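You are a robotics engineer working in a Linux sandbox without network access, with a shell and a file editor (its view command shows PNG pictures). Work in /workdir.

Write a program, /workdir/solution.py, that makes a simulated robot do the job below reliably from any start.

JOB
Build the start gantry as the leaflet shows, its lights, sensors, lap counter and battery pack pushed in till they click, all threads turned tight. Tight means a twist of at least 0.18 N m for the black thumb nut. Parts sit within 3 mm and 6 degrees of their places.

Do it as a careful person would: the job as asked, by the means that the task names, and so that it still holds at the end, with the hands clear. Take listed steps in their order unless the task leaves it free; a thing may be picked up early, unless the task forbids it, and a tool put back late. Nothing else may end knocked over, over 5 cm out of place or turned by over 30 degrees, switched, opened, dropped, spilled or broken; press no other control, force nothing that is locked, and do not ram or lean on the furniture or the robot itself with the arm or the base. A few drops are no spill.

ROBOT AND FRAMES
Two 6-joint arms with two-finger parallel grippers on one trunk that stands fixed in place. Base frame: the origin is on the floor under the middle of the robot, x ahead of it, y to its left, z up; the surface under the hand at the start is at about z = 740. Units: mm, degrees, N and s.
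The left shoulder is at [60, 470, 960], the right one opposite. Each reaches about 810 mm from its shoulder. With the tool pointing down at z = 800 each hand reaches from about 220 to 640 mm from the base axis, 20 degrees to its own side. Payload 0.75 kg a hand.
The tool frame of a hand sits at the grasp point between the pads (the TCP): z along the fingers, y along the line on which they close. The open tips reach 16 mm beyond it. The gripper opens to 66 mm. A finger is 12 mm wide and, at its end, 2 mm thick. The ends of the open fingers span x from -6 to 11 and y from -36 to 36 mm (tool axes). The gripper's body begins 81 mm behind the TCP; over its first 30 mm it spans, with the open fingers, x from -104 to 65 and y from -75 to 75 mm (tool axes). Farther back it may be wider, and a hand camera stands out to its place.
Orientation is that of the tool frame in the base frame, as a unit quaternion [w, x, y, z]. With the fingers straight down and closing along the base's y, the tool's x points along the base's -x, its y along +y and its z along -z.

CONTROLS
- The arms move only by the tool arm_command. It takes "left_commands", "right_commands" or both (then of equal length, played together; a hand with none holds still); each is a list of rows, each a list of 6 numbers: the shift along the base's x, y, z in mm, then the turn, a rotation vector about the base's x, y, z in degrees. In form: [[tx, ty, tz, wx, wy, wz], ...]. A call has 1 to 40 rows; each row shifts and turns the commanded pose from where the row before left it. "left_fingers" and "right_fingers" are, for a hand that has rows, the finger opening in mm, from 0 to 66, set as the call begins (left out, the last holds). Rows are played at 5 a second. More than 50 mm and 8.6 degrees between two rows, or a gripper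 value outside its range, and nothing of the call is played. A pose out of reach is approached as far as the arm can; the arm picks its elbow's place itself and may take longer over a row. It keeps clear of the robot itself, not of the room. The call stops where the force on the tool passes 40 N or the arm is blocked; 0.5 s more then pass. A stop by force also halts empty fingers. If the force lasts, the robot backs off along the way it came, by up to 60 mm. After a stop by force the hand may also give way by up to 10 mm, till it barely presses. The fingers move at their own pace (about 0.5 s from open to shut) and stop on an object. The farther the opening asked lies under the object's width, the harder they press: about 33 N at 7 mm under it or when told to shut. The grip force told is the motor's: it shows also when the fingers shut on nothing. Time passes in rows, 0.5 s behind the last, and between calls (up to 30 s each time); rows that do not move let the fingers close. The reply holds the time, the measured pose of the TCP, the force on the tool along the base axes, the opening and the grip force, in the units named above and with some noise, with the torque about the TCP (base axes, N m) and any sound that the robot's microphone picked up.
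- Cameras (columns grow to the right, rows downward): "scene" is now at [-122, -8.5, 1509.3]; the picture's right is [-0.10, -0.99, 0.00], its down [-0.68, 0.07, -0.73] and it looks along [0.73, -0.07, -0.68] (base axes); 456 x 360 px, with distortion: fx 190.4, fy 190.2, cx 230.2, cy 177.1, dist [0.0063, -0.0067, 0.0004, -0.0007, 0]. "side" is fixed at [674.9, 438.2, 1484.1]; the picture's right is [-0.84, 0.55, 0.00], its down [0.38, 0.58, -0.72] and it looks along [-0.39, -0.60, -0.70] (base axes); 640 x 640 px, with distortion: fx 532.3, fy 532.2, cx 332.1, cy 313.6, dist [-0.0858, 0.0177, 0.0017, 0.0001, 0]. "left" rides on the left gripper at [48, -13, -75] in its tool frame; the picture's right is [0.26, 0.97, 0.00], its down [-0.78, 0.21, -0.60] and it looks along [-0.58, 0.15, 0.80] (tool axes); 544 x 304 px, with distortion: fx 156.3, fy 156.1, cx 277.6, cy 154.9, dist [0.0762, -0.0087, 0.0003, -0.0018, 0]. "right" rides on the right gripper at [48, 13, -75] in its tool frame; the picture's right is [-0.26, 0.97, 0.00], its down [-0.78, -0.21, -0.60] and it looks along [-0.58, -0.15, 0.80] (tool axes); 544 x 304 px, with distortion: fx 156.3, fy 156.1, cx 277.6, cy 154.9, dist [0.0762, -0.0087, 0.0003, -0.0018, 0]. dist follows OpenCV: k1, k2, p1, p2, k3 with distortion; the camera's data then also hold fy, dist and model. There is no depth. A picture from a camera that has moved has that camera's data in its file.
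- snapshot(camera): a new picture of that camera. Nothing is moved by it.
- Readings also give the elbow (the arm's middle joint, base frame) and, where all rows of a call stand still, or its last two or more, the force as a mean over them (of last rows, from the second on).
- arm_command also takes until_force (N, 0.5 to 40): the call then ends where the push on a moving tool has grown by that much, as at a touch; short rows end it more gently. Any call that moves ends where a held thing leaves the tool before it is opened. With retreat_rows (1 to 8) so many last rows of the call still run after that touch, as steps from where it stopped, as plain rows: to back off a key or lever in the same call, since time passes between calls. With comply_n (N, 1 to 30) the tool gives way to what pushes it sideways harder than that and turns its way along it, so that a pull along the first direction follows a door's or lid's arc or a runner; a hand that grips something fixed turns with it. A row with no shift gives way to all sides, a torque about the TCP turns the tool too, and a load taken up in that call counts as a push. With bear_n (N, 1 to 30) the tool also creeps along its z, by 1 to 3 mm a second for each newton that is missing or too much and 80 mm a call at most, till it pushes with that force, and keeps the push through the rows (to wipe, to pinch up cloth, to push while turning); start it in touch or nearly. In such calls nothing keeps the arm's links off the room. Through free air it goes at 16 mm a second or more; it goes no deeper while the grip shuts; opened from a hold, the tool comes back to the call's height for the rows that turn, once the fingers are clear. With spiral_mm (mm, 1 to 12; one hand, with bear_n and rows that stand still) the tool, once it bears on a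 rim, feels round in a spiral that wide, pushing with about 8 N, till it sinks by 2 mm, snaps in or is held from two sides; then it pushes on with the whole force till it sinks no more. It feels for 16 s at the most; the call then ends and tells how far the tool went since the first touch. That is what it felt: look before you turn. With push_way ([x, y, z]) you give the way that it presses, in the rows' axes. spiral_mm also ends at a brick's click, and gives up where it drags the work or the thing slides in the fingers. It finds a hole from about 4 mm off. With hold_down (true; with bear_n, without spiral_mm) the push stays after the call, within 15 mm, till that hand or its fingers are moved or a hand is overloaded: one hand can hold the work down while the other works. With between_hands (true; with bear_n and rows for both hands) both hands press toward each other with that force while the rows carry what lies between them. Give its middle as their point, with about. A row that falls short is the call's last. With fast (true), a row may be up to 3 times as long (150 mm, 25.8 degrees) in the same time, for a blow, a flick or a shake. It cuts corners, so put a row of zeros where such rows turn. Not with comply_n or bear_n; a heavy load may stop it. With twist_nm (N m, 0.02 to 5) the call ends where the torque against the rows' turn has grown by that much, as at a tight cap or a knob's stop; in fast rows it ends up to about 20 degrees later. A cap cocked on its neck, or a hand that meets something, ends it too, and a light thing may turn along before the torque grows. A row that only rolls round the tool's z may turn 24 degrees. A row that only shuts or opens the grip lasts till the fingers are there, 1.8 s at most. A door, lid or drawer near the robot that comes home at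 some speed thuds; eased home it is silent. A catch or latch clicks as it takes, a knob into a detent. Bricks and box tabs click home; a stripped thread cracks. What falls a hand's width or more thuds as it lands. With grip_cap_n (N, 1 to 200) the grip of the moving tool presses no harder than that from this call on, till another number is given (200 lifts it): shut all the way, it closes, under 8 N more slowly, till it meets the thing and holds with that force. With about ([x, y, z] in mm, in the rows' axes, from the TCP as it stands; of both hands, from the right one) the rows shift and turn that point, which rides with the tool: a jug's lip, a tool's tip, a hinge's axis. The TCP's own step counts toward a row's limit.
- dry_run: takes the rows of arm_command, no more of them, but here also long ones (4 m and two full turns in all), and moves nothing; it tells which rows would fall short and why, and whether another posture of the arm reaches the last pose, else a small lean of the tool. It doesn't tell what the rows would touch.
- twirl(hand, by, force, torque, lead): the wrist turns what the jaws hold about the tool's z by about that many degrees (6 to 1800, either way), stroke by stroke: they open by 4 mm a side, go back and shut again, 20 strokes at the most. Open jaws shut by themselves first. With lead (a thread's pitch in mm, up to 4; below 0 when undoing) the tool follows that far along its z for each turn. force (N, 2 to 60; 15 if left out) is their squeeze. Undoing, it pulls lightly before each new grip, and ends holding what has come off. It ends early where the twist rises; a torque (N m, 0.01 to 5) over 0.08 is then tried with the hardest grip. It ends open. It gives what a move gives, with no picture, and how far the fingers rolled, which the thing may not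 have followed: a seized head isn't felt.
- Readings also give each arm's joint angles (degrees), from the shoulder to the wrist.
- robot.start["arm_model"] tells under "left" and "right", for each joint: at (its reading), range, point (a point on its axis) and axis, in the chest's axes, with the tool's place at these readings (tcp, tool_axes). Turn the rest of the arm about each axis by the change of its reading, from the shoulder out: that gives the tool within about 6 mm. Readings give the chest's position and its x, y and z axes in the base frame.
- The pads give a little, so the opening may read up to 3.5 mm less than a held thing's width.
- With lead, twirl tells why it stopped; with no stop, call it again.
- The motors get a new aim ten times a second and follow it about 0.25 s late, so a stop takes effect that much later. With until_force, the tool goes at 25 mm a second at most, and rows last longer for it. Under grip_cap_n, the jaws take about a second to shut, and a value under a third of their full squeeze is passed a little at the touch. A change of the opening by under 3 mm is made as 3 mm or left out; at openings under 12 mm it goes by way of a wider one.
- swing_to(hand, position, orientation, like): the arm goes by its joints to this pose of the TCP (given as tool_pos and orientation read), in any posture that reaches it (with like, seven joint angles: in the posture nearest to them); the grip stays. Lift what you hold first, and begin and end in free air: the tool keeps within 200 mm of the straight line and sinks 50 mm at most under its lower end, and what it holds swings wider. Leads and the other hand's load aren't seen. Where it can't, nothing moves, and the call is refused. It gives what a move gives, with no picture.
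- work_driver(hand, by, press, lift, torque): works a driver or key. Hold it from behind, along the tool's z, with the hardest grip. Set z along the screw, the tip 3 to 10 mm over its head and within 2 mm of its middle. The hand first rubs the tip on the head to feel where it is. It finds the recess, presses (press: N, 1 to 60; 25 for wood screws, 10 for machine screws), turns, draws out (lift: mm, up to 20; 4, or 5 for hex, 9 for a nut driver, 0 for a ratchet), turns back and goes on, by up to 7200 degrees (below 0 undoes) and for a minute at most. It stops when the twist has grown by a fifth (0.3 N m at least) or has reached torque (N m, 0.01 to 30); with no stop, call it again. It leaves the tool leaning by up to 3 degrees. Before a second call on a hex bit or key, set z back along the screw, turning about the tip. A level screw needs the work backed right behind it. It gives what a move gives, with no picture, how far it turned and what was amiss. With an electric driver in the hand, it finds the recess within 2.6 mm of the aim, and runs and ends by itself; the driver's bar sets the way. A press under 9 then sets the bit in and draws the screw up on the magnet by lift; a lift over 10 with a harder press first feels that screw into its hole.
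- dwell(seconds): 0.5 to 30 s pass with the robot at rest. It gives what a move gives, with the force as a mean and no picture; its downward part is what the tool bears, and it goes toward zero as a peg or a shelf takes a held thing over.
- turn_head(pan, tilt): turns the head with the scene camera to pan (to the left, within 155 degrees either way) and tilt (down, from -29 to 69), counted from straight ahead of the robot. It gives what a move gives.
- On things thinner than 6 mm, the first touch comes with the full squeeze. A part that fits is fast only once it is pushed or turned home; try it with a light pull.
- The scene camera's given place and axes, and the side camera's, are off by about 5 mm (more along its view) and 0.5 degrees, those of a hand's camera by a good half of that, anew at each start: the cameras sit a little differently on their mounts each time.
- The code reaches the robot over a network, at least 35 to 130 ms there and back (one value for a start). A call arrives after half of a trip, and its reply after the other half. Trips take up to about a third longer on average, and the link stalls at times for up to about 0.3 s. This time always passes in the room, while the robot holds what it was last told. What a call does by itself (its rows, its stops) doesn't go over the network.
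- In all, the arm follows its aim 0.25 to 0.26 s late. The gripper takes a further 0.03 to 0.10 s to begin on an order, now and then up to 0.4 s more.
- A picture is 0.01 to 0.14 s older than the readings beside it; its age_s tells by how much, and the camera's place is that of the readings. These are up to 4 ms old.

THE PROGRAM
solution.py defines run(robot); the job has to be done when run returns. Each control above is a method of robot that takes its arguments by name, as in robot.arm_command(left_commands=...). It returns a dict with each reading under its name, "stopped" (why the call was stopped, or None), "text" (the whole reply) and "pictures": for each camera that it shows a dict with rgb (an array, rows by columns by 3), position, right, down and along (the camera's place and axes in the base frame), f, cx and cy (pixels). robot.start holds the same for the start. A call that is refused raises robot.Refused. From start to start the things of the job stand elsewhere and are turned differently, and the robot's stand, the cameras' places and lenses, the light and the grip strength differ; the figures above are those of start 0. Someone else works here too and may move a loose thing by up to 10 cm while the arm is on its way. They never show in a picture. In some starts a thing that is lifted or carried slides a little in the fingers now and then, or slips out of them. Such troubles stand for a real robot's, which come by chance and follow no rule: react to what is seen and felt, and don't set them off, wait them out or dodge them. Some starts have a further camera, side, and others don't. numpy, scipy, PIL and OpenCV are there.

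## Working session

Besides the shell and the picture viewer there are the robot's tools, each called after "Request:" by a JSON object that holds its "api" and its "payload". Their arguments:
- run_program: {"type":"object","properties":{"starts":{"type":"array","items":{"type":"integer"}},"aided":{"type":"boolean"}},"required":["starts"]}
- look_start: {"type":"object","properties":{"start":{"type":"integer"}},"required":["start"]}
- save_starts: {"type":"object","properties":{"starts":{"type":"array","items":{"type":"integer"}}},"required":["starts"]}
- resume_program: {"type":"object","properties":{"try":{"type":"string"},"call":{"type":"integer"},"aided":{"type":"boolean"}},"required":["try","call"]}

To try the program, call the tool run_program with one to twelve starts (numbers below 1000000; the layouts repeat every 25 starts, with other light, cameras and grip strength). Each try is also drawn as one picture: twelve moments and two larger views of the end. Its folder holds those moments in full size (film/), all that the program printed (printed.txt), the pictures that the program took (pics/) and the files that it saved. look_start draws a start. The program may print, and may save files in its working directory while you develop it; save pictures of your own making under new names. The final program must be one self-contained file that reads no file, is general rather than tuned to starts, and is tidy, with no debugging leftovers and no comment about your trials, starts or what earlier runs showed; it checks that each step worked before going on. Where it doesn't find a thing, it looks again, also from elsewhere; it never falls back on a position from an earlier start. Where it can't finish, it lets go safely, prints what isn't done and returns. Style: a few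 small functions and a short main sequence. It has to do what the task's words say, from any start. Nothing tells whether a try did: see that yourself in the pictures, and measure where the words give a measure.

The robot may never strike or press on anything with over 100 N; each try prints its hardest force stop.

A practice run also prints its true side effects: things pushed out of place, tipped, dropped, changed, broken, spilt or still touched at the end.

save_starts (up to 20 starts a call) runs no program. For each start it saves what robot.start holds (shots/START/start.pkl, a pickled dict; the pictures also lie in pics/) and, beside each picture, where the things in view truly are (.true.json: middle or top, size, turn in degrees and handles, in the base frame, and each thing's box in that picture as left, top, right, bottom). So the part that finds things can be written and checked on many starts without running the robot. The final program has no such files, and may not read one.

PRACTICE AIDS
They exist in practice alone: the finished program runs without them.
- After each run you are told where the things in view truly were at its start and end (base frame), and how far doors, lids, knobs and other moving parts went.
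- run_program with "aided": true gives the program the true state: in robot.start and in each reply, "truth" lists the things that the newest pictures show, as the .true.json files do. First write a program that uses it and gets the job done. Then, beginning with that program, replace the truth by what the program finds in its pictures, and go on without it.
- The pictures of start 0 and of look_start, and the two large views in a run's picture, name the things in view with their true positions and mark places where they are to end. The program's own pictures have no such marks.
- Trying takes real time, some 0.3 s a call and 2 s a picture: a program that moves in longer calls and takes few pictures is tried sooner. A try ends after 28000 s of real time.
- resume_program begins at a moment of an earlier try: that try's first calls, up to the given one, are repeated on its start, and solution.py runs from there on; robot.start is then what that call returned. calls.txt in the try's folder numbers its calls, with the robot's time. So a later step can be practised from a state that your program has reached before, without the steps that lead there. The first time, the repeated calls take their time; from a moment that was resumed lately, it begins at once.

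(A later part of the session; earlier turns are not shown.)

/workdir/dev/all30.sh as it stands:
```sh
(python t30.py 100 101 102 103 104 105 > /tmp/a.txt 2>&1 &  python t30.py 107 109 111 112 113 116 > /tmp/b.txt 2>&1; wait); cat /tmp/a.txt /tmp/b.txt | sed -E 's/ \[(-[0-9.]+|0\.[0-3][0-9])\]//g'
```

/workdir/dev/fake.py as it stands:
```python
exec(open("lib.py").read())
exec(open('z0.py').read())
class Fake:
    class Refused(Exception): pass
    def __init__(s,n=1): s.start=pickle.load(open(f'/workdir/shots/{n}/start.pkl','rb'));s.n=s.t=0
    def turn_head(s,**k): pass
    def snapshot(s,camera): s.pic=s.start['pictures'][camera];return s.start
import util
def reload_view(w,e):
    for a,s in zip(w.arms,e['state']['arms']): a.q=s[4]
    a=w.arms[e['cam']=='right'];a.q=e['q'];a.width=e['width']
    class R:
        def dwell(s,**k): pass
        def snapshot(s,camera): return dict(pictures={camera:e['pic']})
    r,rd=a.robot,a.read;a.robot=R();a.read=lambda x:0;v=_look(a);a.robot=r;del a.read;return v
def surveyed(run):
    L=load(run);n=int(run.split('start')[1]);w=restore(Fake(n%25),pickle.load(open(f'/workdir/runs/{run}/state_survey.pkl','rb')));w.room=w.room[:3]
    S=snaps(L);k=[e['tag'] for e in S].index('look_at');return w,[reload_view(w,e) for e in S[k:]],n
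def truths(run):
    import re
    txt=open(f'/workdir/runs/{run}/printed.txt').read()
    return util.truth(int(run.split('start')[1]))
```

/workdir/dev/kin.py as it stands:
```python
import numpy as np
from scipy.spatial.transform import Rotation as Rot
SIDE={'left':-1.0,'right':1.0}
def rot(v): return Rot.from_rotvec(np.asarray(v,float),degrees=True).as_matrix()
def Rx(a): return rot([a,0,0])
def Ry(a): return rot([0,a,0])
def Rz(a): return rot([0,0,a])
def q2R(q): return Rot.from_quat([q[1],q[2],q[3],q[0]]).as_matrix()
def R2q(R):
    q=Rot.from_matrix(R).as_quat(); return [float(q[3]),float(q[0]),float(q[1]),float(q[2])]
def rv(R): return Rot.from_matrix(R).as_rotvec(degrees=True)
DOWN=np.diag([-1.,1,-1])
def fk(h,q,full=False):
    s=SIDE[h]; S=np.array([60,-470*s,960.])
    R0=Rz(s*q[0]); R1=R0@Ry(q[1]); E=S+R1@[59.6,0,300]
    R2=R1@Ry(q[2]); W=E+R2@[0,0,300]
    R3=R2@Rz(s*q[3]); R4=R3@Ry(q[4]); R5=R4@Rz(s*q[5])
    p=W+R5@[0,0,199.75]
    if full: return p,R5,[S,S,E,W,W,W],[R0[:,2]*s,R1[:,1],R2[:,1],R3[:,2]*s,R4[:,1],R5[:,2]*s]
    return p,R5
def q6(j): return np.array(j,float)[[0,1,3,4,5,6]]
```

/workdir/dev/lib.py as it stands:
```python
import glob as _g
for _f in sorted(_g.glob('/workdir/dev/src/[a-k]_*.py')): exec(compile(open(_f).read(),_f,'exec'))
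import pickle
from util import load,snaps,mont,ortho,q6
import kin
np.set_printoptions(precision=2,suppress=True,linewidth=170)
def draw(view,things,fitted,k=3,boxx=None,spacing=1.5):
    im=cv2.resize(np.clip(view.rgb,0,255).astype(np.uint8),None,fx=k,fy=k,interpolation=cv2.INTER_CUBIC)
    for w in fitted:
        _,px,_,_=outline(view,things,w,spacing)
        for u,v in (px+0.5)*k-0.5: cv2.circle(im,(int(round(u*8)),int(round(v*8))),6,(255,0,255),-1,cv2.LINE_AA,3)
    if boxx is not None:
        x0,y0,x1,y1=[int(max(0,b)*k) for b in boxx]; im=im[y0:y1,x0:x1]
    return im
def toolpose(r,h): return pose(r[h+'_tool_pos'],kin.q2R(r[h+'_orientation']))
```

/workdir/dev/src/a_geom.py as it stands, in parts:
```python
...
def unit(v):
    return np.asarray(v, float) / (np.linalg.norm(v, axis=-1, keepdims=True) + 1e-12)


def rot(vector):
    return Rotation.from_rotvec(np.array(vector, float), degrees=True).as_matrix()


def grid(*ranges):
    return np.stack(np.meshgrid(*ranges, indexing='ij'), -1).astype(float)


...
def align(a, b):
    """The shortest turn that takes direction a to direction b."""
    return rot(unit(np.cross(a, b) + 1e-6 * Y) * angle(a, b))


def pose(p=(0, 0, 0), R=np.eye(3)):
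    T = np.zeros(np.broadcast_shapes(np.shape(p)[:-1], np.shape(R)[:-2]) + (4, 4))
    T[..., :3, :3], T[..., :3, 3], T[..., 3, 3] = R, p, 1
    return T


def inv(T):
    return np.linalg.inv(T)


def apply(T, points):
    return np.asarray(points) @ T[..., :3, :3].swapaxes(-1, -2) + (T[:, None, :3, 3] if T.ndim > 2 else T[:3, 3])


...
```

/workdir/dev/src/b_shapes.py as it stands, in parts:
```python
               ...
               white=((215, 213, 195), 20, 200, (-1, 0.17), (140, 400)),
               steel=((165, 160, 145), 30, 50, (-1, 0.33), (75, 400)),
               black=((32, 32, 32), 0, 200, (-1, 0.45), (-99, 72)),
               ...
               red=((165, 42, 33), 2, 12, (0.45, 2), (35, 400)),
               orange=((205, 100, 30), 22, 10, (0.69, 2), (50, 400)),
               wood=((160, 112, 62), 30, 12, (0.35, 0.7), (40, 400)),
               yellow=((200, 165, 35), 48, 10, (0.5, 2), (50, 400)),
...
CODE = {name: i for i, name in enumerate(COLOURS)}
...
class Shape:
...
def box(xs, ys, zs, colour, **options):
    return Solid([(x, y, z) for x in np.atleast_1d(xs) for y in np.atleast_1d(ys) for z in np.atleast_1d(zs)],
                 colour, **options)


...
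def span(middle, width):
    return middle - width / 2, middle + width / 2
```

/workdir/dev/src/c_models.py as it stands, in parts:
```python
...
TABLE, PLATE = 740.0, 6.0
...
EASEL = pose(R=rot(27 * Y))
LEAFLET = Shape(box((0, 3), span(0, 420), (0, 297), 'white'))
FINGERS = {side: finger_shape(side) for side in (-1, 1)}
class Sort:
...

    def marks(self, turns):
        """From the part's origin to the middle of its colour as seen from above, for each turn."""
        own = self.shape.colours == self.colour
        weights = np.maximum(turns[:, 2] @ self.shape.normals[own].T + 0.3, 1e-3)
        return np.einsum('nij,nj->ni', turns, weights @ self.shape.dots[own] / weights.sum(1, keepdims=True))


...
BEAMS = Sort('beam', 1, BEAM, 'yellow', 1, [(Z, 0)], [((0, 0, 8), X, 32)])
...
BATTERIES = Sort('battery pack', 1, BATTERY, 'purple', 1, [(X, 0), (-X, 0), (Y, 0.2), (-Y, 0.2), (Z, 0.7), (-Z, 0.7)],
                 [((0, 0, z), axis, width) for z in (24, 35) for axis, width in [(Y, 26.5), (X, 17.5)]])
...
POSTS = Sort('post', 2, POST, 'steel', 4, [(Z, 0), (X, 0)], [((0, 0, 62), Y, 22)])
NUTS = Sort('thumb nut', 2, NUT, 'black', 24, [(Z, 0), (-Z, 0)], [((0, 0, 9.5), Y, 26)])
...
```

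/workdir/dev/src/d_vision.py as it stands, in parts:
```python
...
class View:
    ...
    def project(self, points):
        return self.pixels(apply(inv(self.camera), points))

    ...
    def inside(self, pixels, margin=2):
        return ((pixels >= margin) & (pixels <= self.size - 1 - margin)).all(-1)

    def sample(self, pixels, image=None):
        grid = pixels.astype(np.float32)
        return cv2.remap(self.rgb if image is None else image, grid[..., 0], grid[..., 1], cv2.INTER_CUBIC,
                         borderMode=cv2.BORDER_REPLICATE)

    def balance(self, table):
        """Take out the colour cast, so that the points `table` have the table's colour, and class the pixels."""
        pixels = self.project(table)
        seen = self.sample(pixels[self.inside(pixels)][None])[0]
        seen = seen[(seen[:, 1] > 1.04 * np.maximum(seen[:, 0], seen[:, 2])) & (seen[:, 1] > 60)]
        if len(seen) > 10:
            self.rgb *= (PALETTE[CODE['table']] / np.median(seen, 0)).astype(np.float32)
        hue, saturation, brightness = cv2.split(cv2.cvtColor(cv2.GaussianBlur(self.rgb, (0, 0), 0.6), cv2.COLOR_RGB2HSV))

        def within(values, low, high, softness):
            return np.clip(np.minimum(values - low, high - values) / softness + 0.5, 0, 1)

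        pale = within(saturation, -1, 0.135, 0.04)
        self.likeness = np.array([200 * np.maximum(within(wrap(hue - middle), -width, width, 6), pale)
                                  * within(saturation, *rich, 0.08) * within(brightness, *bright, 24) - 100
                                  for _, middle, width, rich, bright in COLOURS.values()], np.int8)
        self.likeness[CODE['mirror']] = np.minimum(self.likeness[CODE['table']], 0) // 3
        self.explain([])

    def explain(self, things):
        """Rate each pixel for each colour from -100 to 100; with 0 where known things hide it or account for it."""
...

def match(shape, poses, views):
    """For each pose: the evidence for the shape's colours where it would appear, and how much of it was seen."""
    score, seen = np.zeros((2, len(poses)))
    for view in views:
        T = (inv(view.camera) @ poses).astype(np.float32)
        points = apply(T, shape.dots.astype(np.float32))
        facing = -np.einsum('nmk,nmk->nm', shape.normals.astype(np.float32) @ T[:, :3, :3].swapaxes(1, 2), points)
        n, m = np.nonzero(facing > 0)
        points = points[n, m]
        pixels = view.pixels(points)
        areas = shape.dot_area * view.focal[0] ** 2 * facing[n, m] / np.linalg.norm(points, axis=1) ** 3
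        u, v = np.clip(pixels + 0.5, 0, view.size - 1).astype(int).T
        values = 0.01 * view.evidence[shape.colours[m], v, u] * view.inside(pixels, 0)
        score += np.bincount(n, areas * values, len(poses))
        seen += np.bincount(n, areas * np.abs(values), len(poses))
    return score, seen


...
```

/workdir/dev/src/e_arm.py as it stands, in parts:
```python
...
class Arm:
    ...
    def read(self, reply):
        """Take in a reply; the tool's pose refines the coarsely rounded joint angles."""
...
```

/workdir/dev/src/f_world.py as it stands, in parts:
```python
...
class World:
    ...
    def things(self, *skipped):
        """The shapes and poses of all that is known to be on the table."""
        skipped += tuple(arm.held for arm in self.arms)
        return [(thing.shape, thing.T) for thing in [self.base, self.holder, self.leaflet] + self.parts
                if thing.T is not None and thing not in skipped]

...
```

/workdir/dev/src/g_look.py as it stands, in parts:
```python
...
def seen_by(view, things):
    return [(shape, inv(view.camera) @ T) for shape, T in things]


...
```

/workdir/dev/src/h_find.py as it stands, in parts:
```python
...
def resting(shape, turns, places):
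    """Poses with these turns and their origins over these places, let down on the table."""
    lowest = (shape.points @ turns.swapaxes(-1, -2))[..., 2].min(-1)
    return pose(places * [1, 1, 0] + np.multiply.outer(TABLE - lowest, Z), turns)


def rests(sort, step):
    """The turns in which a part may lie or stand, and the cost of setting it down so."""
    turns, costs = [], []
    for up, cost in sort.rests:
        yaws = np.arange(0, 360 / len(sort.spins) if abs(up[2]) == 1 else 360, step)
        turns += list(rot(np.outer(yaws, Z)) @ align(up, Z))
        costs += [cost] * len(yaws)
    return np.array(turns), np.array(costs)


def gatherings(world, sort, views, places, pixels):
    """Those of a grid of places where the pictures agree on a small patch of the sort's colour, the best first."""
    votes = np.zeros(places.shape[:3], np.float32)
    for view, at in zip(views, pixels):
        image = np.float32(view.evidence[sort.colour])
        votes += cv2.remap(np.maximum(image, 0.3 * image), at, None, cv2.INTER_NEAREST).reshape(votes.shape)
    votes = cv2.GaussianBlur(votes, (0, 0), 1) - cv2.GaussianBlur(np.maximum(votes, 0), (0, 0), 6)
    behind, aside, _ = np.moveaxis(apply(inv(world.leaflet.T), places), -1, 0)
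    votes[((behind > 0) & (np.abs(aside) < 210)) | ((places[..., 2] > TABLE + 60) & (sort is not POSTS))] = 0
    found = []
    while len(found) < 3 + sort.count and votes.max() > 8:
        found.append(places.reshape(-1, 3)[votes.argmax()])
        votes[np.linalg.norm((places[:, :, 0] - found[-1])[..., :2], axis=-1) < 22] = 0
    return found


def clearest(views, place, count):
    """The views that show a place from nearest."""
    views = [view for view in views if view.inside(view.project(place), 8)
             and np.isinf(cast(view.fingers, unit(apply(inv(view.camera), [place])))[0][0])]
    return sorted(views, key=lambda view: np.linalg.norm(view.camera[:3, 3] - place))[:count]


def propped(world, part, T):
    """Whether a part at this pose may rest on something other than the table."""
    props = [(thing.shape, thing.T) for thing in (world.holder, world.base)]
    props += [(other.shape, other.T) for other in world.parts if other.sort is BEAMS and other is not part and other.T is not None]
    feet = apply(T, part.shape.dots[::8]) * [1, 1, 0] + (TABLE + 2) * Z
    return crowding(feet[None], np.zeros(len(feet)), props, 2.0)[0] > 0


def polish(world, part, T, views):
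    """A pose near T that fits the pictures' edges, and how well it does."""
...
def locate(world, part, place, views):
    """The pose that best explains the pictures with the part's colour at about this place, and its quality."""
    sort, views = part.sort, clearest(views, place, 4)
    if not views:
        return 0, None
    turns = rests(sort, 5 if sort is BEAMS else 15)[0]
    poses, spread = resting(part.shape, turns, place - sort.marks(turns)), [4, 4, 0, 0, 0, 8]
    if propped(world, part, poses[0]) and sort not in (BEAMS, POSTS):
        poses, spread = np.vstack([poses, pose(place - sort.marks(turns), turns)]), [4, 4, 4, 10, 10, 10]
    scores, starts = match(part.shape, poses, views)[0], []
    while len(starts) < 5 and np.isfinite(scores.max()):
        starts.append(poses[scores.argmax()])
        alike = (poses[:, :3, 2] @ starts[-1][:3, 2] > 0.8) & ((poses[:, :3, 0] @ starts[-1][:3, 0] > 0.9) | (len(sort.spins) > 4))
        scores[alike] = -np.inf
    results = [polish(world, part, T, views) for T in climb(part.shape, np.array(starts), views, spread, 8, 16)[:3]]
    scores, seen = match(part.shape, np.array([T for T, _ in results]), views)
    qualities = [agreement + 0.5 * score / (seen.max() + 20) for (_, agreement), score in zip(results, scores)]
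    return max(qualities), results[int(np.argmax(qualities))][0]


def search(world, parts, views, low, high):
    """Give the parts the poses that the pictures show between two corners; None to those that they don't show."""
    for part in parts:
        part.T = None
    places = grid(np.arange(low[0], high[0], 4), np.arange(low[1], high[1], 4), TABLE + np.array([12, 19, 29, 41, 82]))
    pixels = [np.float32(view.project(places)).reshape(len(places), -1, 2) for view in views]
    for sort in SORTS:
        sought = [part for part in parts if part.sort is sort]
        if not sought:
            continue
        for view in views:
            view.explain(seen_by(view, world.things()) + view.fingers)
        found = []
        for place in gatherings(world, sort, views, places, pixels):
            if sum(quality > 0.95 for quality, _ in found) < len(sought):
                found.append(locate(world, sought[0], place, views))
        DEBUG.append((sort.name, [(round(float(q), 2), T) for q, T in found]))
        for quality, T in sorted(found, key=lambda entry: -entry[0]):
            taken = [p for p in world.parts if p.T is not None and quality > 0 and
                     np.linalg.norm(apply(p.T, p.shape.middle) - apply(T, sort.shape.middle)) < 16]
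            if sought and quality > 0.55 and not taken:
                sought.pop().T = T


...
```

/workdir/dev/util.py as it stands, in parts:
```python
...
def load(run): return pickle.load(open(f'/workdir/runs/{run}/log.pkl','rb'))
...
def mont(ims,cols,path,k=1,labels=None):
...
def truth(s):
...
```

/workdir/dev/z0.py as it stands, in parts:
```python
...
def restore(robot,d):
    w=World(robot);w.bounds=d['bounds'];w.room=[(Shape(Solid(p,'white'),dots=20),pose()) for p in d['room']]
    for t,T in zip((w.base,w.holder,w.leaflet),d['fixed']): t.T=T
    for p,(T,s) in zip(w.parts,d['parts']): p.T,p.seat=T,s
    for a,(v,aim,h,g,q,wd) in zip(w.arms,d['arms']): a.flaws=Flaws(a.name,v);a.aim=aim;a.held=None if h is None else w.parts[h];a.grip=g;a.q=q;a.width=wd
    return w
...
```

View /workdir/v/a.png

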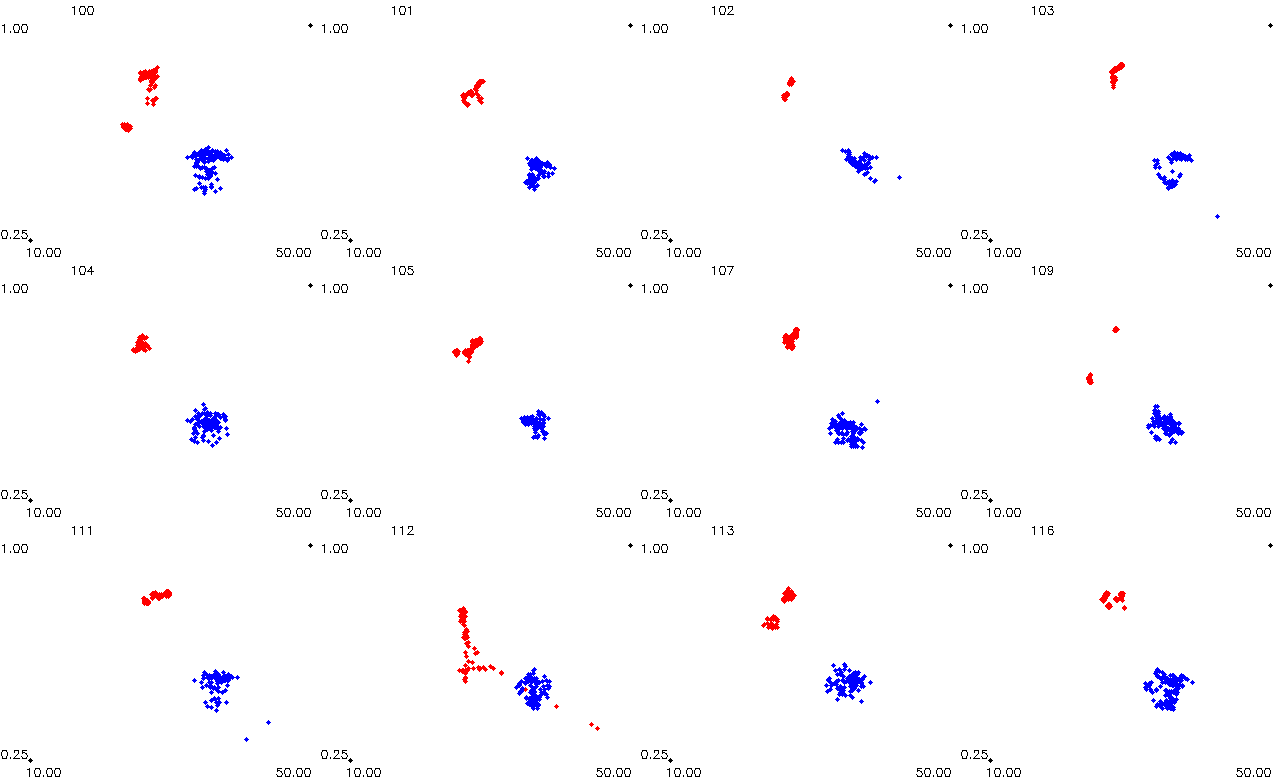

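```bash
cd /workdir/dev; python - <<'E'
p='src/b_shapes.py';s=open(p).read()
s=s.replace("orange=((205, 100, 30), 22, 10, (0.69, 2), (50, 400)),","orange=((205, 105, 35), 23, 9, (0.62, 2), (50, 400)),")
s=s.replace("wood=((160, 112, 62), 30, 12, (0.35, 0.7), (40, 400)),","wood=((150, 115, 68), 35, 10, (0.33, 0.7), (40, 400)),")
open(p,'w').write(s)
p='src/d_vision.py';s=open(p).read()
s=s.replace("""        self.likeness[CODE['mirror']] = np.minimum(self.likeness[CODE['table']], 0) // 3
""","""        self.likeness[CODE['mirror']] = np.maximum(np.minimum(self.likeness[CODE['table']], 0), self.likeness[CODE['steel']]) // 3
        coloured = self.likeness[CODE['red']:]
        coloured[(coloured < 0) & (brightness < 45)] = -30
""")
s=s.replace('''def match(shape, poses, views):''','''def match(shape, poses, views, stride=1):''')
s=s.replace('''        points = apply(T, shape.dots.astype(np.float32))
        facing = -np.einsum('nmk,nmk->nm', shape.normals.astype(np.float32) @ T[:, :3, :3].swapaxes(1, 2), points)''',
'''        points = apply(T, np.float32(shape.dots[::stride]))
        facing = -np.einsum('nmk,nmk->nm', np.float32(shape.normals[::stride]) @ T[:, :3, :3].swapaxes(1, 2), points)''')
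s=s.replace("areas = shape.dot_area * view","areas = stride * shape.dot_area * view")
s=s.replace("view.evidence[shape.colours[m], v, u]","view.evidence[shape.colours[stride * m], v, u]")
open(p,'w').write(s)
p='src/c_models.py';s=open(p).read()
a=s.index("\n    def marks(self, turns):");b=s.index("\n\nNEVER")
s=s[:a]+s[b:]
open(p,'w').write(s)
p='src/h_find.py';s=open(p).read()
a=s.index("def rests(sort, step):");b=s.index("def gatherings")
s=s[:a]+'''def guesses(sort, place, aloft, count=2500):
    """Random poses in which a part lies or stands with a spot of its colour over the place, or at it if aloft."""
    rng, own = np.random.default_rng(0), np.flatnonzero(sort.shape.colours == sort.colour)
    turns = np.array([align(up, Z) for up, _ in sort.rests])[rng.integers(len(sort.rests), size=count)]
    turns, dots = rot(np.outer(rng.uniform(0, 360, count), Z)) @ turns, rng.choice(own, count)
    shown = (turns[:, 2] * sort.shape.normals[dots]).sum(1) > 0.3
    turns, places = turns[shown], (place - (turns @ sort.shape.dots[dots, :, None])[..., 0])[shown]
    return pose(places, turns) if aloft else resting(sort.shape, turns, places)


'''+s[b:]
s=s.replace('''    votes = np.zeros(places.shape[:3], np.float32)
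    for view, at in zip(views, pixels):
        image = np.float32(view.evidence[sort.colour])
        votes += cv2.remap(np.maximum(image, 0.3 * image), at, None, cv2.INTER_NEAREST).reshape(votes.shape)
''','''    votes = np.array([cv2.remap(view.evidence[sort.colour], at, None, cv2.INTER_NEAREST) for view, at in zip(views, pixels)])
    ayes, noes = (np.maximum(s * votes, 0).sum(0, np.float32).reshape(places.shape[:3]) for s in (1, -1))
    votes = 100 * (ayes - 0.3 * noes) / (ayes + noes + 100)
''')
s=s.replace("votes.max() > 8:","votes.max() > 3:")
a=s.index("    turns = rests(sort, 5 if");b=s.index("    while len(starts) < 5")
s=s[:a]+'''    poses, spread = guesses(sort, place, False), [4, 4, 0, 0, 0, 8]
    if propped(world, part, poses[0]) and sort not in (BEAMS, POSTS):
        poses, spread = np.vstack([poses, guesses(sort, place, True)]), [4, 4, 4, 10, 10, 10]
    scores, starts = match(part.shape, poses, views, 3)[0], []
'''+s[b:]
open(p,'w').write(s)
E
time bash all30.sh
```

```text
100 cpu 0.4 27.6 [(0.57, [-3.0, 5.0, -1.0]), (0.4, [-2.0, 0.0, -0.0])]
    beam: 1.08(1) | lap : 0.95(2) [0.94 ok!] [0.92 ok!] [0.92 ok!] | batt: 0.61(1) | red : 1.20(1) | yell: 1.04(1) | gree: [0.88 ok!] [0.85 ok!] 1.00(2) | lane: 1.14(1) 1.03(0) | post: 1.14(1) [0.44] [0.43] [0.48] MISSING | thum: 1.28(1) [0.69] 1.07(0)
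101 cpu 0.7 25.6 [(0.5, [-8.0, -0.0, 1.0]), (0.68, [-4.0, 5.0, -1.0])]
    beam: 0.95(1) | lap : [0.53] 0.58(5)!! | batt: MISSING | red : 0.99(3) | yell: 0.97(2) | gree: 1.00(2) | lane: 1.11(2) 0.91(3) [1.00 ok!] | post: 1.19(1) [0.56] [0.45] [0.40] 0.96(1) | thum: 0.96(1) 0.61(94)!!
102 cpu 0.5 20.7 [(0.56, [0.0, 1.0, 3.0]), (0.59, [4.0, 7.0, 0.0])]
    beam: 1.04(1) | lap : 0.64(1) [0.62 ok!] | batt: MISSING | red : 1.17(1) | yell: 1.12(1) | gree: 1.03(2) | lane: 0.98(1) 1.21(3) | post: MISSING MISSING | thum: 1.32(4)!! 1.02(1)
103 cpu 0.6 32.4 [(0.52, [0.0, -4.0, 3.0]), (0.41, [0.0, 0.0, 1.0])]
    beam: 0.78(2) | lap : [0.70 ok!] 0.73(3) [0.71 ok!] | batt: 0.66(1) [0.61 ok!] | red : 1.03(1) | yell: 1.11(2) | gree: 1.07(1) | lane: 1.21(1) 0.80(2) [0.67 ok!] [0.70 ok!] | post: 0.95(2) [0.49] [0.42] MISSING | thum: 1.07(2) [0.54] 0.59(390)!!
104 cpu 0.4 22.4 [(0.68, [4.0, 6.0, -2.0]), (0.59, [5.0, 4.0, 1.0])]
    beam: 0.82(1) | lap : [0.89 ok!] 1.00(2) | batt: [0.93 ok!] 0.96(2) | red : 1.09(3) | yell: 1.01(2) | gree: 0.94(1) [0.54] [0.92 ok!] | lane: 1.14(1) 1.18(3) | post: 1.06(1) MISSING | thum: 0.94(2) 1.22(0) [0.52] [0.52]
105 cpu 0.4 23.1 [(0.52, [-4.0, 2.0, 4.0]), (0.64, [1.0, 4.0, 2.0])]
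    beam: 0.89(2) | lap : 0.73(7)!! [0.62 ok!] [0.69 ok!] | batt: 0.92(1) | red : 1.13(1) | yell: 1.02(1) | gree: 0.98(1) | lane: 0.94(2) 1.27(0) [0.53] | post: [0.45] [0.46] MISSING MISSING | thum: 1.30(3) 1.02(2)
107 cpu 0.7 14.3 [(0.59, [-3.0, -2.0, -1.0]), (0.71, [-1.0, 7.0, 2.0])]
    beam: 1.21(1) | lap : 0.99(3) | batt: 0.95(2) | red : 0.89(835)!! | yell: MISSING | gree: 1.02(2) | lane: 1.15(2) 1.23(1) | post: 1.07(1) 0.98(1) | thum: 1.00(1) 1.09(1)
109 cpu 0.3 22.0 [(0.5, [-8.0, 0.0, 3.0]), (0.6, [-4.0, -2.0, -0.0])]
    beam: 0.96(1) | lap : 0.98(1) | batt: 0.86(2) [0.81 ok!] [0.86 ok!] | red : 1.07(1) | yell: 1.08(1) | gree: 1.11(2) | lane: 1.03(2) 1.28(1) | post: 1.25(1) 1.07(1) | thum: 1.33(4)!! 0.98(3)
111 cpu 0.5 22.2 [(0.57, [-0.0, -0.0, -1.0]), (0.73, [-0.0, -22.0, 2.0])]
    beam: 0.93(2) | lap : 1.00(2) | batt: 1.05(2) | red : 0.88(2) | yell: 1.05(2) | gree: 1.10(0) | lane: 1.21(1) 0.98(3) | post: 0.64(671)!! [0.58] 0.58(576)!! [0.46] | thum: 1.11(2) 1.12(2)
112 cpu 0.5 22.7 [(0.63, [0.0, 7.0, -1.0]), (0.62, [-2.0, 4.0, -0.0])]
    beam: 0.99(1) | lap : [0.38 ok!] [0.31 ok!] MISSING | batt: 1.00(1) | red : 1.20(1) | yell: 1.16(0) | gree: 1.13(0) | lane: 1.31(1) 1.21(1) | post: 1.18(1) [0.55] 0.60(179)!! | thum: 1.17(1) 0.94(1) [0.57] [0.56]
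113 cpu 0.6 23.2 [(0.52, [0.0, -0.0, 2.0]), (0.64, [-1.0, 6.0, -1.0])]
    beam: 0.92(1) | lap : 1.01(1) | batt: MISSING | red : 1.07(2) | yell: 1.02(2) | gree: 0.86(1) [0.67 ok!] | lane: 1.08(1) 1.11(2) | post: 1.20(1) [0.41] 0.57(272)!! | thum: 1.05(1) 1.10(0)
116 cpu 0.3 21.4 [(0.49, [-0.0, 2.0, 3.0]), (0.64, [-2.0, -1.0, -0.0])]
    beam: 0.98(0) | lap : 1.10(4)!! | batt: [0.93 ok!] 0.93(2) | red : 1.09(2) | yell: 1.13(2) | gree: 0.86(1) | lane: 1.25(1) 1.18(0) | post: 0.95(2) [0.47] [0.52] MISSING | thum: 1.38(5)!! 1.19(0)
real	2m44.053s
user	4m52.029s
sys	0m4.169s
```

```bash
cd /workdir/dev; cat > t36.py <<'E'
exec(open("fake.py").read())
import sys
ims=[];lab=[]
for run in sys.argv[1:]:
    w,V,n=surveyed('019_start'+run);w2=restore(Fake(n%25),pickle.load(open(f'/workdir/runs/019_start{run}/state_found.pkl','rb')))
    for p in w2.parts:
        if p.sort in(POSTS,NUTS): p.T=None
    for v in V: v.explain(seen_by(v,w2.things())+v.fingers)
    tr=util.truth(n);b=[x for x in tr if x['name']=='start line base'][0]['centre'];M=w.base.T@inv(pose([b[0],b[1],740]))
    low,high=w.bounds.copy();low[0]=max(low[0],180)
    places = grid(np.arange(low[0], high[0], 4), np.arange(low[1], high[1], 4), TABLE + np.array([12, 19, 29, 41, 82]))
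    pixels = [np.float32(view.project(places)).reshape(len(places), -1, 2) for view in V]
    print(run,[g.round().tolist() for g in gatherings(w2,POSTS,V,places,pixels)])
    for x in [x for x in tr if x['name']=='gantry post']:
        c=apply(M,np.array(x['centre'],float));c[2]=820
        pts=c+grid([-7,0,7],[-7,0,7],0).reshape(-1,3)
        E=[]
        for v in V:
            px=v.project(pts)
            if v.inside(px).all():
                e=v.sample(px[None],np.float32(v.evidence[CODE['steel']])).mean();E.append(int(e))
                if e<-20: E.append(tuple(np.median(v.sample(px[None])[0],0).astype(int).tolist()))
        print('   ',c.round(),E)
    votes = np.array([cv2.remap(view.evidence[CODE['steel']], at, None, cv2.INTER_NEAREST) for view, at in zip(V, pixels)])
    ayes, noes = (np.maximum(s * votes, 0).sum(0, np.float32).reshape(places.shape[:3]) for s in (1, -1))
    for k in (0,4):
        ims.append(np.clip(np.dstack([ayes[...,k]/2,noes[...,k]/4,0*ayes[...,k]]),0,255).astype(np.uint8)[::-1,::-1]);lab.append(run)
mont(ims,4,'../v/a.png',labels=lab,k=1.5)
E
python t36.py 100 102 105 111 112 113
```

```text
100 [[404.0, 11.0, 822.0], [240.0, -561.0, 752.0], [240.0, -637.0, 752.0], [320.0, -685.0, 752.0], [240.0, -585.0, 752.0]]
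    [405.   9. 820.] [-6, 102, 101, 64, 0, 33]
    [496. 135. 820.] [-10, 0, 0, 101, 0]
102 [[455.0, -635.0, 752.0], [391.0, -635.0, 752.0], [363.0, -635.0, 752.0], [479.0, -635.0, 752.0], [575.0, -635.0, 752.0]]
    [393. 142. 820.] [0, 0, 36, -37, (129, 140, 120), 1, 0, 0]
    [347. 241. 820.] [90, 83, 0, 35, 0]
105 [[300.0, 372.0, 752.0], [268.0, 372.0, 752.0], [224.0, 372.0, 769.0], [592.0, -620.0, 759.0], [640.0, -620.0, 759.0]]
    [318. 161. 820.] [0, 0, 65, 36, 0]
    [358. 234. 820.] [29, 90, 82, 49]
111 [[555.0, -529.0, 752.0], [551.0, -441.0, 752.0], [547.0, -473.0, 759.0], [571.0, -685.0, 752.0], [271.0, -685.0, 752.0]]
    [313.  93. 820.] [0, 92, 85, -23, (136, 150, 127)]
    [314. 194. 820.] [56, 0, 60]
112 [[335.0, 188.0, 822.0], [415.0, 360.0, 752.0], [539.0, -640.0, 752.0], [447.0, 360.0, 752.0], [295.0, -640.0, 752.0]]
    [334. 185. 820.] [48, 54, 98, 0, 0, 0]
    [485. 196. 820.] [-67, (129, 140, 116), 4, 100, 101, 0]
113 [[533.0, 275.0, 822.0], [301.0, 367.0, 752.0], [225.0, 367.0, 769.0], [277.0, 367.0, 752.0], [293.0, -625.0, 759.0]]
    [380. 151. 820.] [0, 60, 0, 15, 0, 0]
    [538. 276. 820.] [-21, (131, 142, 119), -26, (136, 144, 123), 80, 74, 71, 0]
```

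View /workdir/v/a.png

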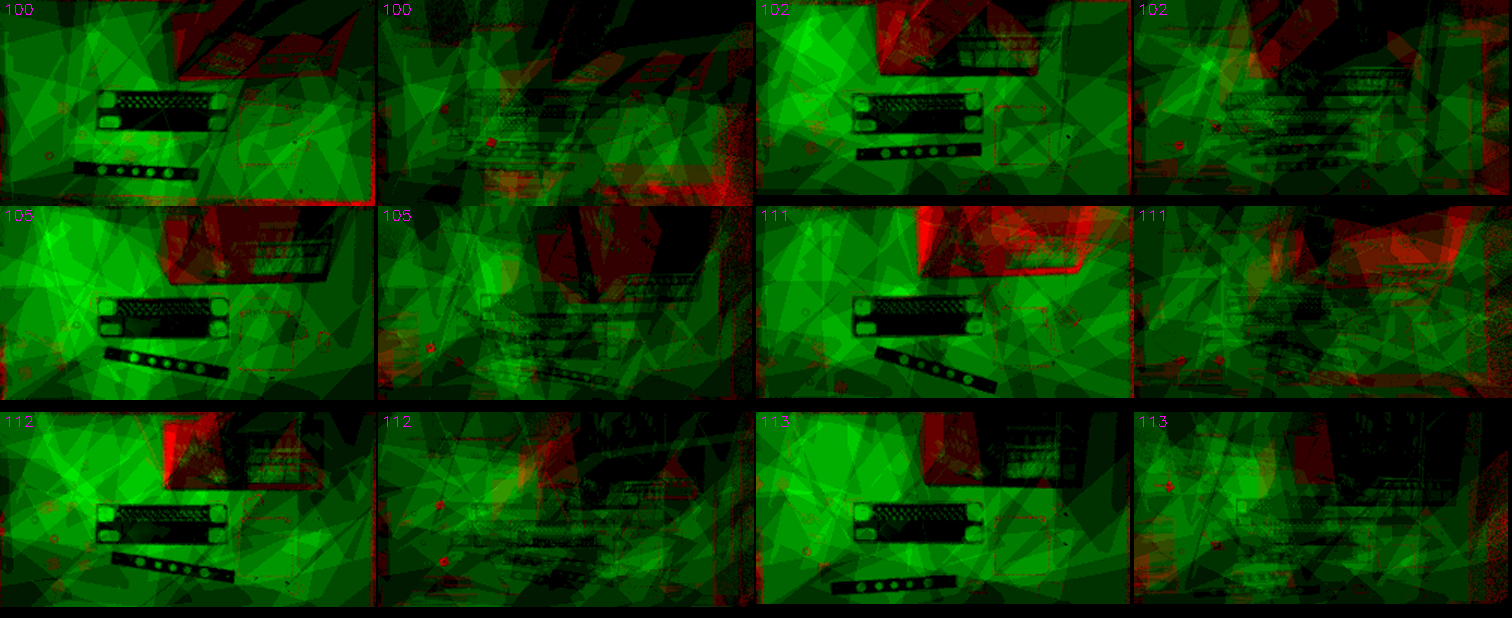

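```bash
cd /workdir/dev; python - <<'E'
p='src/b_shapes.py';s=open(p).read()
s=s.replace("steel=((165, 160, 145), 30, 50, (-1, 0.33), (75, 400)),","steel=((165, 160, 145), 45, 55, (-1, 0.3), (75, 400)),")
open(p,'w').write(s)
p='src/c_models.py';s=open(p).read()
s=s.replace("LEAFLET = Shape(box((0, 3), span(0, 420), (0, 297), 'white'))","LEAFLET = Shape(*[box((0, 3), (y, y + 105), (z, z + 99), 'white') for y in range(-210, 210, 105) for z in (0, 99, 198)])")
open(p,'w').write(s)
p='src/h_find.py';s=open(p).read()
s=s.replace("- cv2.GaussianBlur(np.maximum(votes, 0), (0, 0), 6)","- 1.7 * cv2.GaussianBlur(np.maximum(votes, 0), (0, 0), 6)")
s=s.replace("""    votes[((behind > 0) & (np.abs(aside) < 210)) | ((places[..., 2] > TABLE + 60) & (sort is not POSTS))] = 0
""","""    votes[((behind > -5) & (np.abs(aside) < 220)) | ((places[..., 2] > TABLE + 60) & (sort is not POSTS))] = 0
    votes[((places < world.bounds[0] + 25) | (places > world.bounds[1] - 25))[..., :2].any(-1)] = 0
""")
s=s.replace("len(found) < 3 + sort.count","len(found) < 4 * sort.count")
s=s.replace("quality > 0.95 for","quality > 0.85 for")
open(p,'w').write(s)
E
time bash all30.sh
```

```text
100 cpu 0.4 21.7 [(0.57, [-3.0, 5.0, -1.0]), (0.36, [-2.0, 0.0, -0.0])]
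    beam: 1.08(1) | lap : 0.96(2) | batt: 0.61(1) [0.61 ok!] | red : 1.23(1) | yell: 1.04(1) | gree: 0.91(2) | lane: 1.14(1) 1.03(0) | post: 1.20(1) 1.17(1) | thum: 1.28(1) 1.07(0)
101 cpu 0.6 26.6 [(0.5, [-8.0, -0.0, 1.0]), (0.68, [-4.0, 5.0, -1.0])]
    beam: 0.95(1) | lap : [0.53] 0.58(5)!! | batt: MISSING | red : 1.02(3) | yell: 0.97(2) | gree: 1.03(2) | lane: 1.11(2) 0.91(3) | post: 1.24(1) 1.22(1) | thum: 0.96(1) [0.63] 0.76(0)
102 cpu 0.7 18.4 [(0.56, [0.0, 1.0, 3.0]), (0.62, [4.0, 7.0, 0.0])]
    beam: 1.04(1) | lap : [0.64 ok!] [0.62 ok!] 0.65(1) | batt: MISSING | red : 1.19(1) | yell: 1.13(1) | gree: 1.06(2) | lane: 0.98(1) 1.21(3) | post: 1.23(2) 1.21(1) | thum: 1.32(4)!! 1.06(1)
103 cpu 0.4 25.7 [(0.52, [0.0, -4.0, 3.0]), (0.42, [0.0, 1.0, 1.0])]
    beam: 0.78(2) | lap : [0.72 ok!] 0.74(3) [0.71 ok!] | batt: 0.66(1) [0.64 ok!] | red : 1.05(1) | yell: 1.16(2) | gree: 1.08(1) | lane: 1.21(1) 0.80(2) [0.67 ok!] | post: 1.04(2) 1.00(3) | thum: 1.07(2) 0.91(2)
104 cpu 0.5 19.1 [(0.68, [4.0, 6.0, -2.0]), (0.56, [5.0, 4.0, 1.0])]
    beam: 0.82(1) | lap : 0.96(2) | batt: 0.93(1) | red : 1.10(3) | yell: 1.02(2) | gree: 0.95(1) | lane: 1.14(1) 1.19(3) | post: 1.19(1) 1.12(1) | thum: 0.97(2) 1.22(0)
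105 cpu 0.6 21.3 [(0.52, [-4.0, 2.0, 4.0]), (0.66, [1.0, 4.0, 2.0])]
    beam: 0.89(2) | lap : [0.65 ok!] [0.62 ok!] 0.69(7)!! | batt: 0.92(1) | red : 1.11(1) | yell: 1.05(1) | gree: 1.01(1) | lane: 0.93(2) 1.27(0) | post: 1.20(2) 1.06(2) | thum: 1.30(3) 1.02(2)
107 cpu 0.8 16.5 [(0.59, [-3.0, -2.0, -1.0]), (0.7, [-1.0, 7.0, 2.0])]
    beam: MISSING | lap : 0.99(3) | batt: 0.95(2) | red : MISSING | yell: MISSING | gree: 1.05(2) | lane: 1.15(2) 1.23(1) | post: 1.25(1) 1.15(1) | thum: 1.00(1) 1.09(1)
109 cpu 0.7 22.1 [(0.5, [-8.0, 0.0, 3.0]), (0.62, [-4.0, -2.0, -0.0])]
    beam: 0.96(1) | lap : 0.99(1) | batt: 0.86(2) | red : 1.10(1) | yell: 1.13(1) | gree: 1.15(1) | lane: 1.28(1) 1.03(2) | post: 1.27(1) 1.28(1) | thum: 1.33(4)!! 0.98(3)
111 cpu 0.5 17.7 [(0.57, [-0.0, -0.0, -1.0]), (0.73, [-0.0, -22.0, 2.0])]
    beam: 0.93(2) | lap : [0.50] 1.00(2) | batt: 1.05(2) | red : 0.90(2) | yell: 1.07(2) | gree: 1.13(0) | lane: 1.25(2) 0.98(3) | post: 1.14(1) 1.17(1) | thum: 1.11(2) 1.12(2)
112 cpu 0.5 22.3 [(0.63, [0.0, 7.0, -1.0]), (0.63, [-2.0, 4.0, -0.0])]
    beam: 0.99(1) | lap : [0.38 ok!] [0.31 ok!] MISSING | batt: 1.00(1) | red : 1.22(1) | yell: 1.20(0) | gree: 1.15(0) | lane: 1.31(1) 1.21(1) | post: 1.18(1) 1.23(1) | thum: 1.17(1) 0.94(1)
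113 cpu 0.5 16.9 [(0.52, [0.0, -0.0, 2.0]), (0.65, [-1.0, 7.0, -1.0])]
    beam: 0.92(1) | lap : 1.01(1) | batt: MISSING | red : 1.10(2) | yell: 1.06(2) | gree: 0.86(1) | lane: 1.08(1) 1.11(2) | post: 1.31(1) 1.25(1) | thum: 1.05(1) 1.09(0)
116 cpu 0.5 21.5 [(0.49, [-0.0, 2.0, 3.0]), (0.65, [-2.0, -1.0, -0.0])]
    beam: 0.98(0) | lap : 1.10(3) | batt: 0.93(2) | red : 1.10(2) | yell: 1.10(2) | gree: 0.86(1) | lane: 1.25(1) 1.18(0) | post: 1.14(2) 1.22(1) | thum: 1.38(5)!! 1.19(0)
real	2m24.000s
user	4m23.629s
sys	0m4.306s
```

```bash
cd /workdir/dev; sed -i 's/w,V,n=surveyed(.019_start.+run);tr/w,V,n=surveyed("019_start"+run);place_fixtures(w,V);tr/' t32.py; python t32.py "battery pack" "battery pack" 100 101 102 113; cp ../v/a.png ../v/b.png;  python t32.py "lap counter" "lap counter" 101 102 105 112; python - <<'E'
import cv2,numpy as np
cv2.imwrite('../v/a.png',np.vstack([cv2.imread('../v/b.png'),cv2.imread('../v/a.png')]))
E
```

```text
100 [ 531.5  -367.15  749.  ] 173.0 90 [[-3.0, -14.0, 10.0], [-23.0, 10.0, 20.0], [61.0, -178.0, 32.0]]
   0.61 [-0.15  0.38 -0.33] [[0.0, -1.0, 0.1], [0.0, 0.1, 1.0], [-1.0, -0.0, 0.0]]
101 [ 264.05 -250.66  749.  ] -24.0 90 [[7.0, 13.0, 10.0], [267.0, -223.0, 20.0], [-5.0, 45.0, 32.0]]
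   0.02 [12.53 27.95  3.88] [[-0.9, -0.0, 0.4], [0.4, -0.0, 0.9], [0.0, 1.0, 0.0]]
102 [ 250.68 -248.07  749.  ] -90.0 90 [[16.0, 5.0, 3.0], [8.0, 29.0, 20.0], [296.0, -111.0, 20.0]]
   0.24 [10.78 -5.19 14.94] [[1.0, 0.1, -0.0], [0.1, -1.0, 0.0], [-0.0, -0.0, -1.0]]
113 [ 268.19 -221.96  749.  ] -4.0 90 [[1.0, 17.0, 10.0], [281.0, -247.0, 20.0], [-7.0, 41.0, 32.0]]
   0.15 [-4.91  1.89 15.05] [[1.0, 0.1, -0.0], [-0.1, 1.0, -0.0], [0.0, 0.0, 1.0]]
101 [ 422.37 -320.25  769.  ] -90.0 0 [[5.0, -14.0, 12.0], [5.0, 14.0, 12.0], [105.0, 2.0, 12.0], [45.0, 6.0, -17.0]]
   0.53 [ 9.05  7.05 -5.97] [[-0.9, 0.1, -0.3], [0.0, -1.0, -0.3], [-0.3, -0.3, 0.9]]
102 [ 286.52 -445.58  763.  ] 94.0 0 [[-4.0, 15.0, 18.0], [0.0, -17.0, 18.0], [248.0, 239.0, 18.0], [-8.0, 39.0, 18.0]]
   0.64 [-0.64 -0.03 -0.83] [[-1.0, 0.1, -0.0], [-0.1, -1.0, -0.0], [-0.0, -0.0, 1.0]]
105 [ 429.56 -310.4   769.  ] -90.0 0 [[6.0, 18.0, 12.0], [6.0, -18.0, 12.0], [114.0, -2.0, 0.0], [22.0, -2.0, 0.0]]
   0.62 [ 4.05 -0.79 -0.95] [[-1.0, -0.0, -0.2], [0.0, -1.0, 0.0], [-0.2, 0.0, 1.0]]
112 [ 403.9 -340.3  766. ] -90.0 24 [[-1.0, -24.0, 3.0], [127.0, 28.0, 15.0], [11.0, -4.0, -14.0], [7.0, 24.0, -7.0]]
   0.31 [-0.65  2.17 -2.21] [[-1.0, 0.1, -0.2], [-0.1, -1.0, -0.1], [-0.2, -0.1, 1.0]]
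```

View /workdir/v/a.png

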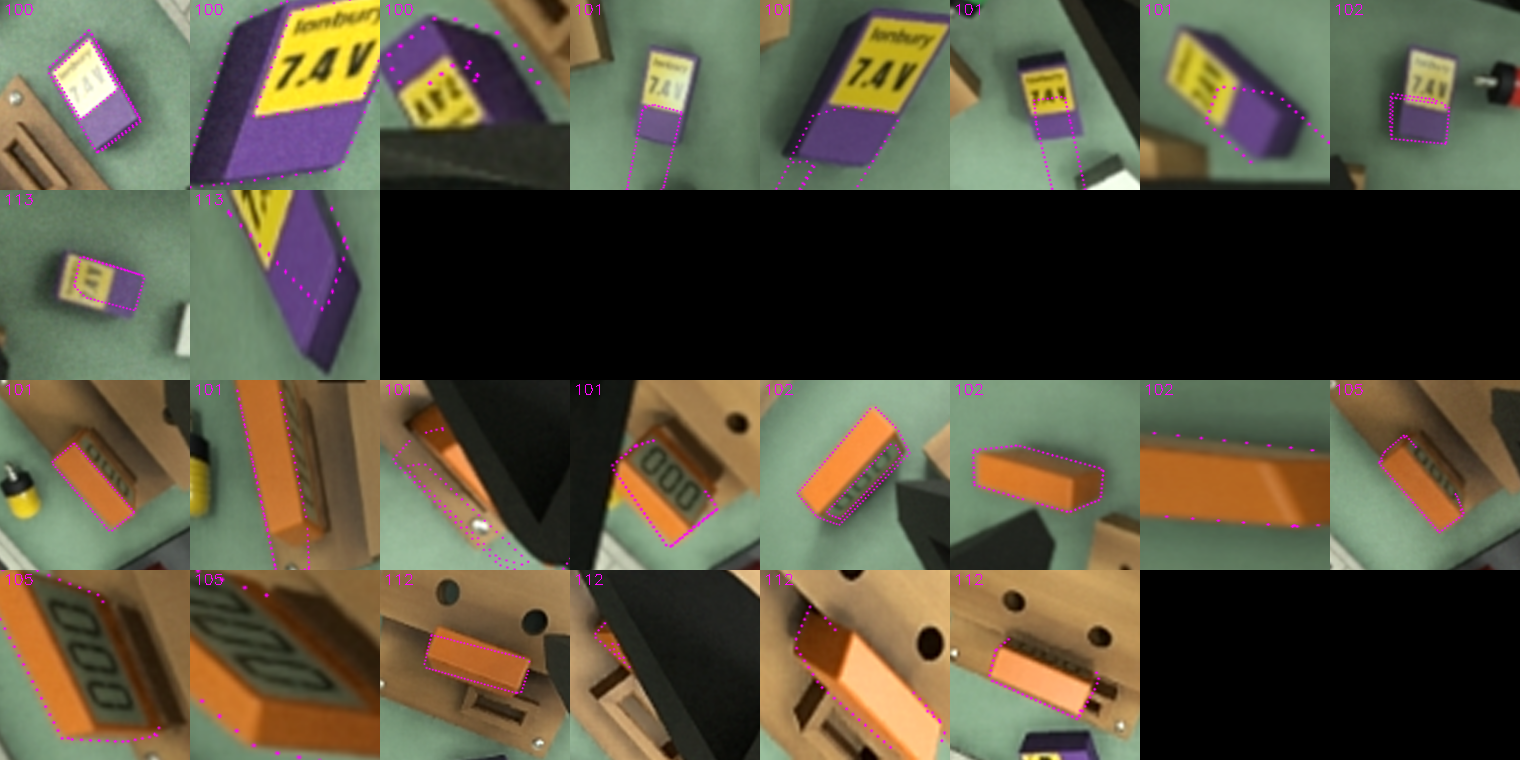

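```bash
cd /workdir/dev; cat > t37.py <<'E'
exec(open("fake.py").read())
import sys
sort=BATTERIES;print(np.bincount(sort.shape.colours),[( (sort.shape.normals[:,0]<-.9)&(sort.shape.colours==CODE[c])).sum() for c in('purple','yellow')])
for run in sys.argv[1:]:
    w,V,n=surveyed("019_start"+run);tr=util.truth(n);b=[x for x in tr if x['name']=='start line base'][0]['centre'];M=w.base.T@inv(pose([b[0],b[1],740]))
    for v in V: v.explain(seen_by(v,w.things())+v.fingers)
    c=apply(M,np.array([x for x in tr if x['name']=='battery pack'][0]['centre'],float))
    R=rot(np.outer(np.arange(0,360,5),Z))@align(-X,Z);P=pose(c-R@sort.shape.middle,R);vs=clearest(V,c,4)
    s,seen=match(sort.shape,P,vs);T=P[s.argmax()];print(run,s.max(),seen[s.argmax()],[np.round(match(sort.shape,T[None],[v])).ravel().tolist() for v in vs])
    part=[p for p in w.parts if p.sort is sort][0]
    print('  polish',polish(w,part,T,vs)[1])
    G=guesses(sort,c-(T[:3,:3]@Z)*15,False);s=match(sort.shape,G,vs,3)[0];o=np.argsort(-s)[:5];print(len(G),s[o],G[o,2,:3].round().tolist())
E
python t37.py 101 102 113
```

```text
[  0   0   0   0   0   0   0   0   0   0   0  48   0   0 357] [np.int64(53), np.int64(48)]
101 116.15607826406342 1938.468166704838 [[-357.0, 630.0], [299.0, 551.0], [104.0, 460.0], [71.0, 298.0]]
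  polish 0.801980198019802
383 [-352.58 -372.84 -394.36 -419.23 -450.76] [[-0.0, -1.0, 0.0], [-0.0, 1.0, 0.0], [-0.0, 1.0, 0.0], [-0.0, -1.0, 0.0], [-0.0, 1.0, 0.0]]
102 -273.58726120732956 627.8115129992432 [[-274.0, 628.0]]
  polish 0.5357142857142857
383 [95.46 92.89 73.45 67.89 48.22] [[-0.0, 0.0, 1.0], [-0.0, 0.0, 1.0], [-0.0, 0.0, -1.0], [-0.0, 0.0, 1.0], [-0.0, 0.0, 1.0]]
113 -268.90502170760976 619.1249377181182 [[-235.0, 586.0], [-34.0, 34.0]]
  polish 0.45454545454545453
383 [ -51.78  -69.89  -84.03  -92.29 -108.91] [[-0.0, 0.0, 1.0], [-0.0, 0.0, 1.0], [-0.0, 0.0, -1.0], [-0.0, 0.0, 1.0], [-0.0, 0.0, -1.0]]
```

```bash
cd /workdir/dev; python - <<'E'
import util,collections
D=collections.defaultdict(list)
for s in range(25):
    for t in util.truth(s):
        D[t['name']].append((s,int(t['centre'][2]-740),t.get('tilt')))
for k,v in D.items():
    C=collections.defaultdict(list)
    for s,z,t in v: C[z,t].append(s)
    print(k,{a:(b if len(b)<8 else len(b)) for a,b in C.items()})
E
cat > t38.py <<'E'
exec(open("fake.py").read())
import sys
for run in sys.argv[1:]:
    w,V,n=surveyed("019_start"+run);tr=util.truth(n);b=[x for x in tr if x['name']=='start line base'][0]['centre'];M=w.base.T@inv(pose([b[0],b[1],740]))
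    t=[x for x in tr if x['name']=='lap counter'][0];c=apply(M,np.array(t['centre'],float));T=pose(c-23*Z)
    for v in V:
        pts=apply(T,grid(-9,np.arange(-18,19,3),np.arange(21,38,3)).reshape(-1,3));px=v.project(pts)
        if v.inside(px).all() and unit(v.camera[:3,3]-c)[0]<-.35:
            S=v.sample(px[None],cv2.GaussianBlur(v.rgb,(0,0),.6));H=cv2.cvtColor(S,cv2.COLOR_RGB2HSV)[0];print(run,np.median(S[0],0).round(),np.percentile(H,[15,50,85],0).T.round(2).tolist())
E
python t38.py 101 102 105 | sed -E 's/(\.[0-9]{2})[0-9]+/\1/g'
```

```text
gantry beam {(8, 0): 25}
gantry post {(53, 0): 50}
black thumb nut {(7, 0): 50}
lane sensor {(10, 90): 45, (23, 0): [3], (9, 79): [5], (14, 90): [9, 20, 22]}
red start light {(12, 94): 23, (16, 94): [24]}
yellow start light {(12, 94): 21, (16, 94): [16], (16, 111): [22], (25, 21): [24]}
green start light {(12, 94): 22, (26, 6): [4], (26, 32): [13], (33, 0): [16]}
lap counter {(9, 90): 11, (29, 0): [1, 5], (23, 0): [2], (12, 97): [7], (11, 85): [8], (11, 90): [10, 11], (26, 24): [12], (12, 93): [15], (12, 88): [16], (11, 87): [18], (12, 89): [21], (12, 95): [23], (13, 90): [24]}
battery pack {(9, 90): 23, (11, 87): [9], (11, 95): [24]}
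start line base {(13, 0): 25}
leaflet {(133, 0): 25}
101 [25. 29. 25.] [[104.66, 109.09, 116.51], [0.14, 0.16, 0.17], [28.65, 29.09, 29.61]]
101 [56. 59. 41.] [[53.99, 75.32, 78.67], [0.28, 0.32, 0.37], [48.37, 60.22, 73.71]]
101 [70. 73. 52.] [[50.69, 70.69, 74.78], [0.27, 0.31, 0.34], [64.66, 73.07, 82.95]]
105 [59. 60. 39.] [[35.11, 72.15, 76.25], [0.27, 0.31, 0.56], [51.47, 61.34, 77.69]]
105 [59. 58. 38.] [[41.97, 72.53, 76.5], [0.27, 0.33, 0.42], [47.16, 62.54, 72.45]]
105 [66. 67. 46.] [[37.97, 70.25, 74.76], [0.26, 0.3, 0.47], [60.12, 69.78, 83.95]]
```

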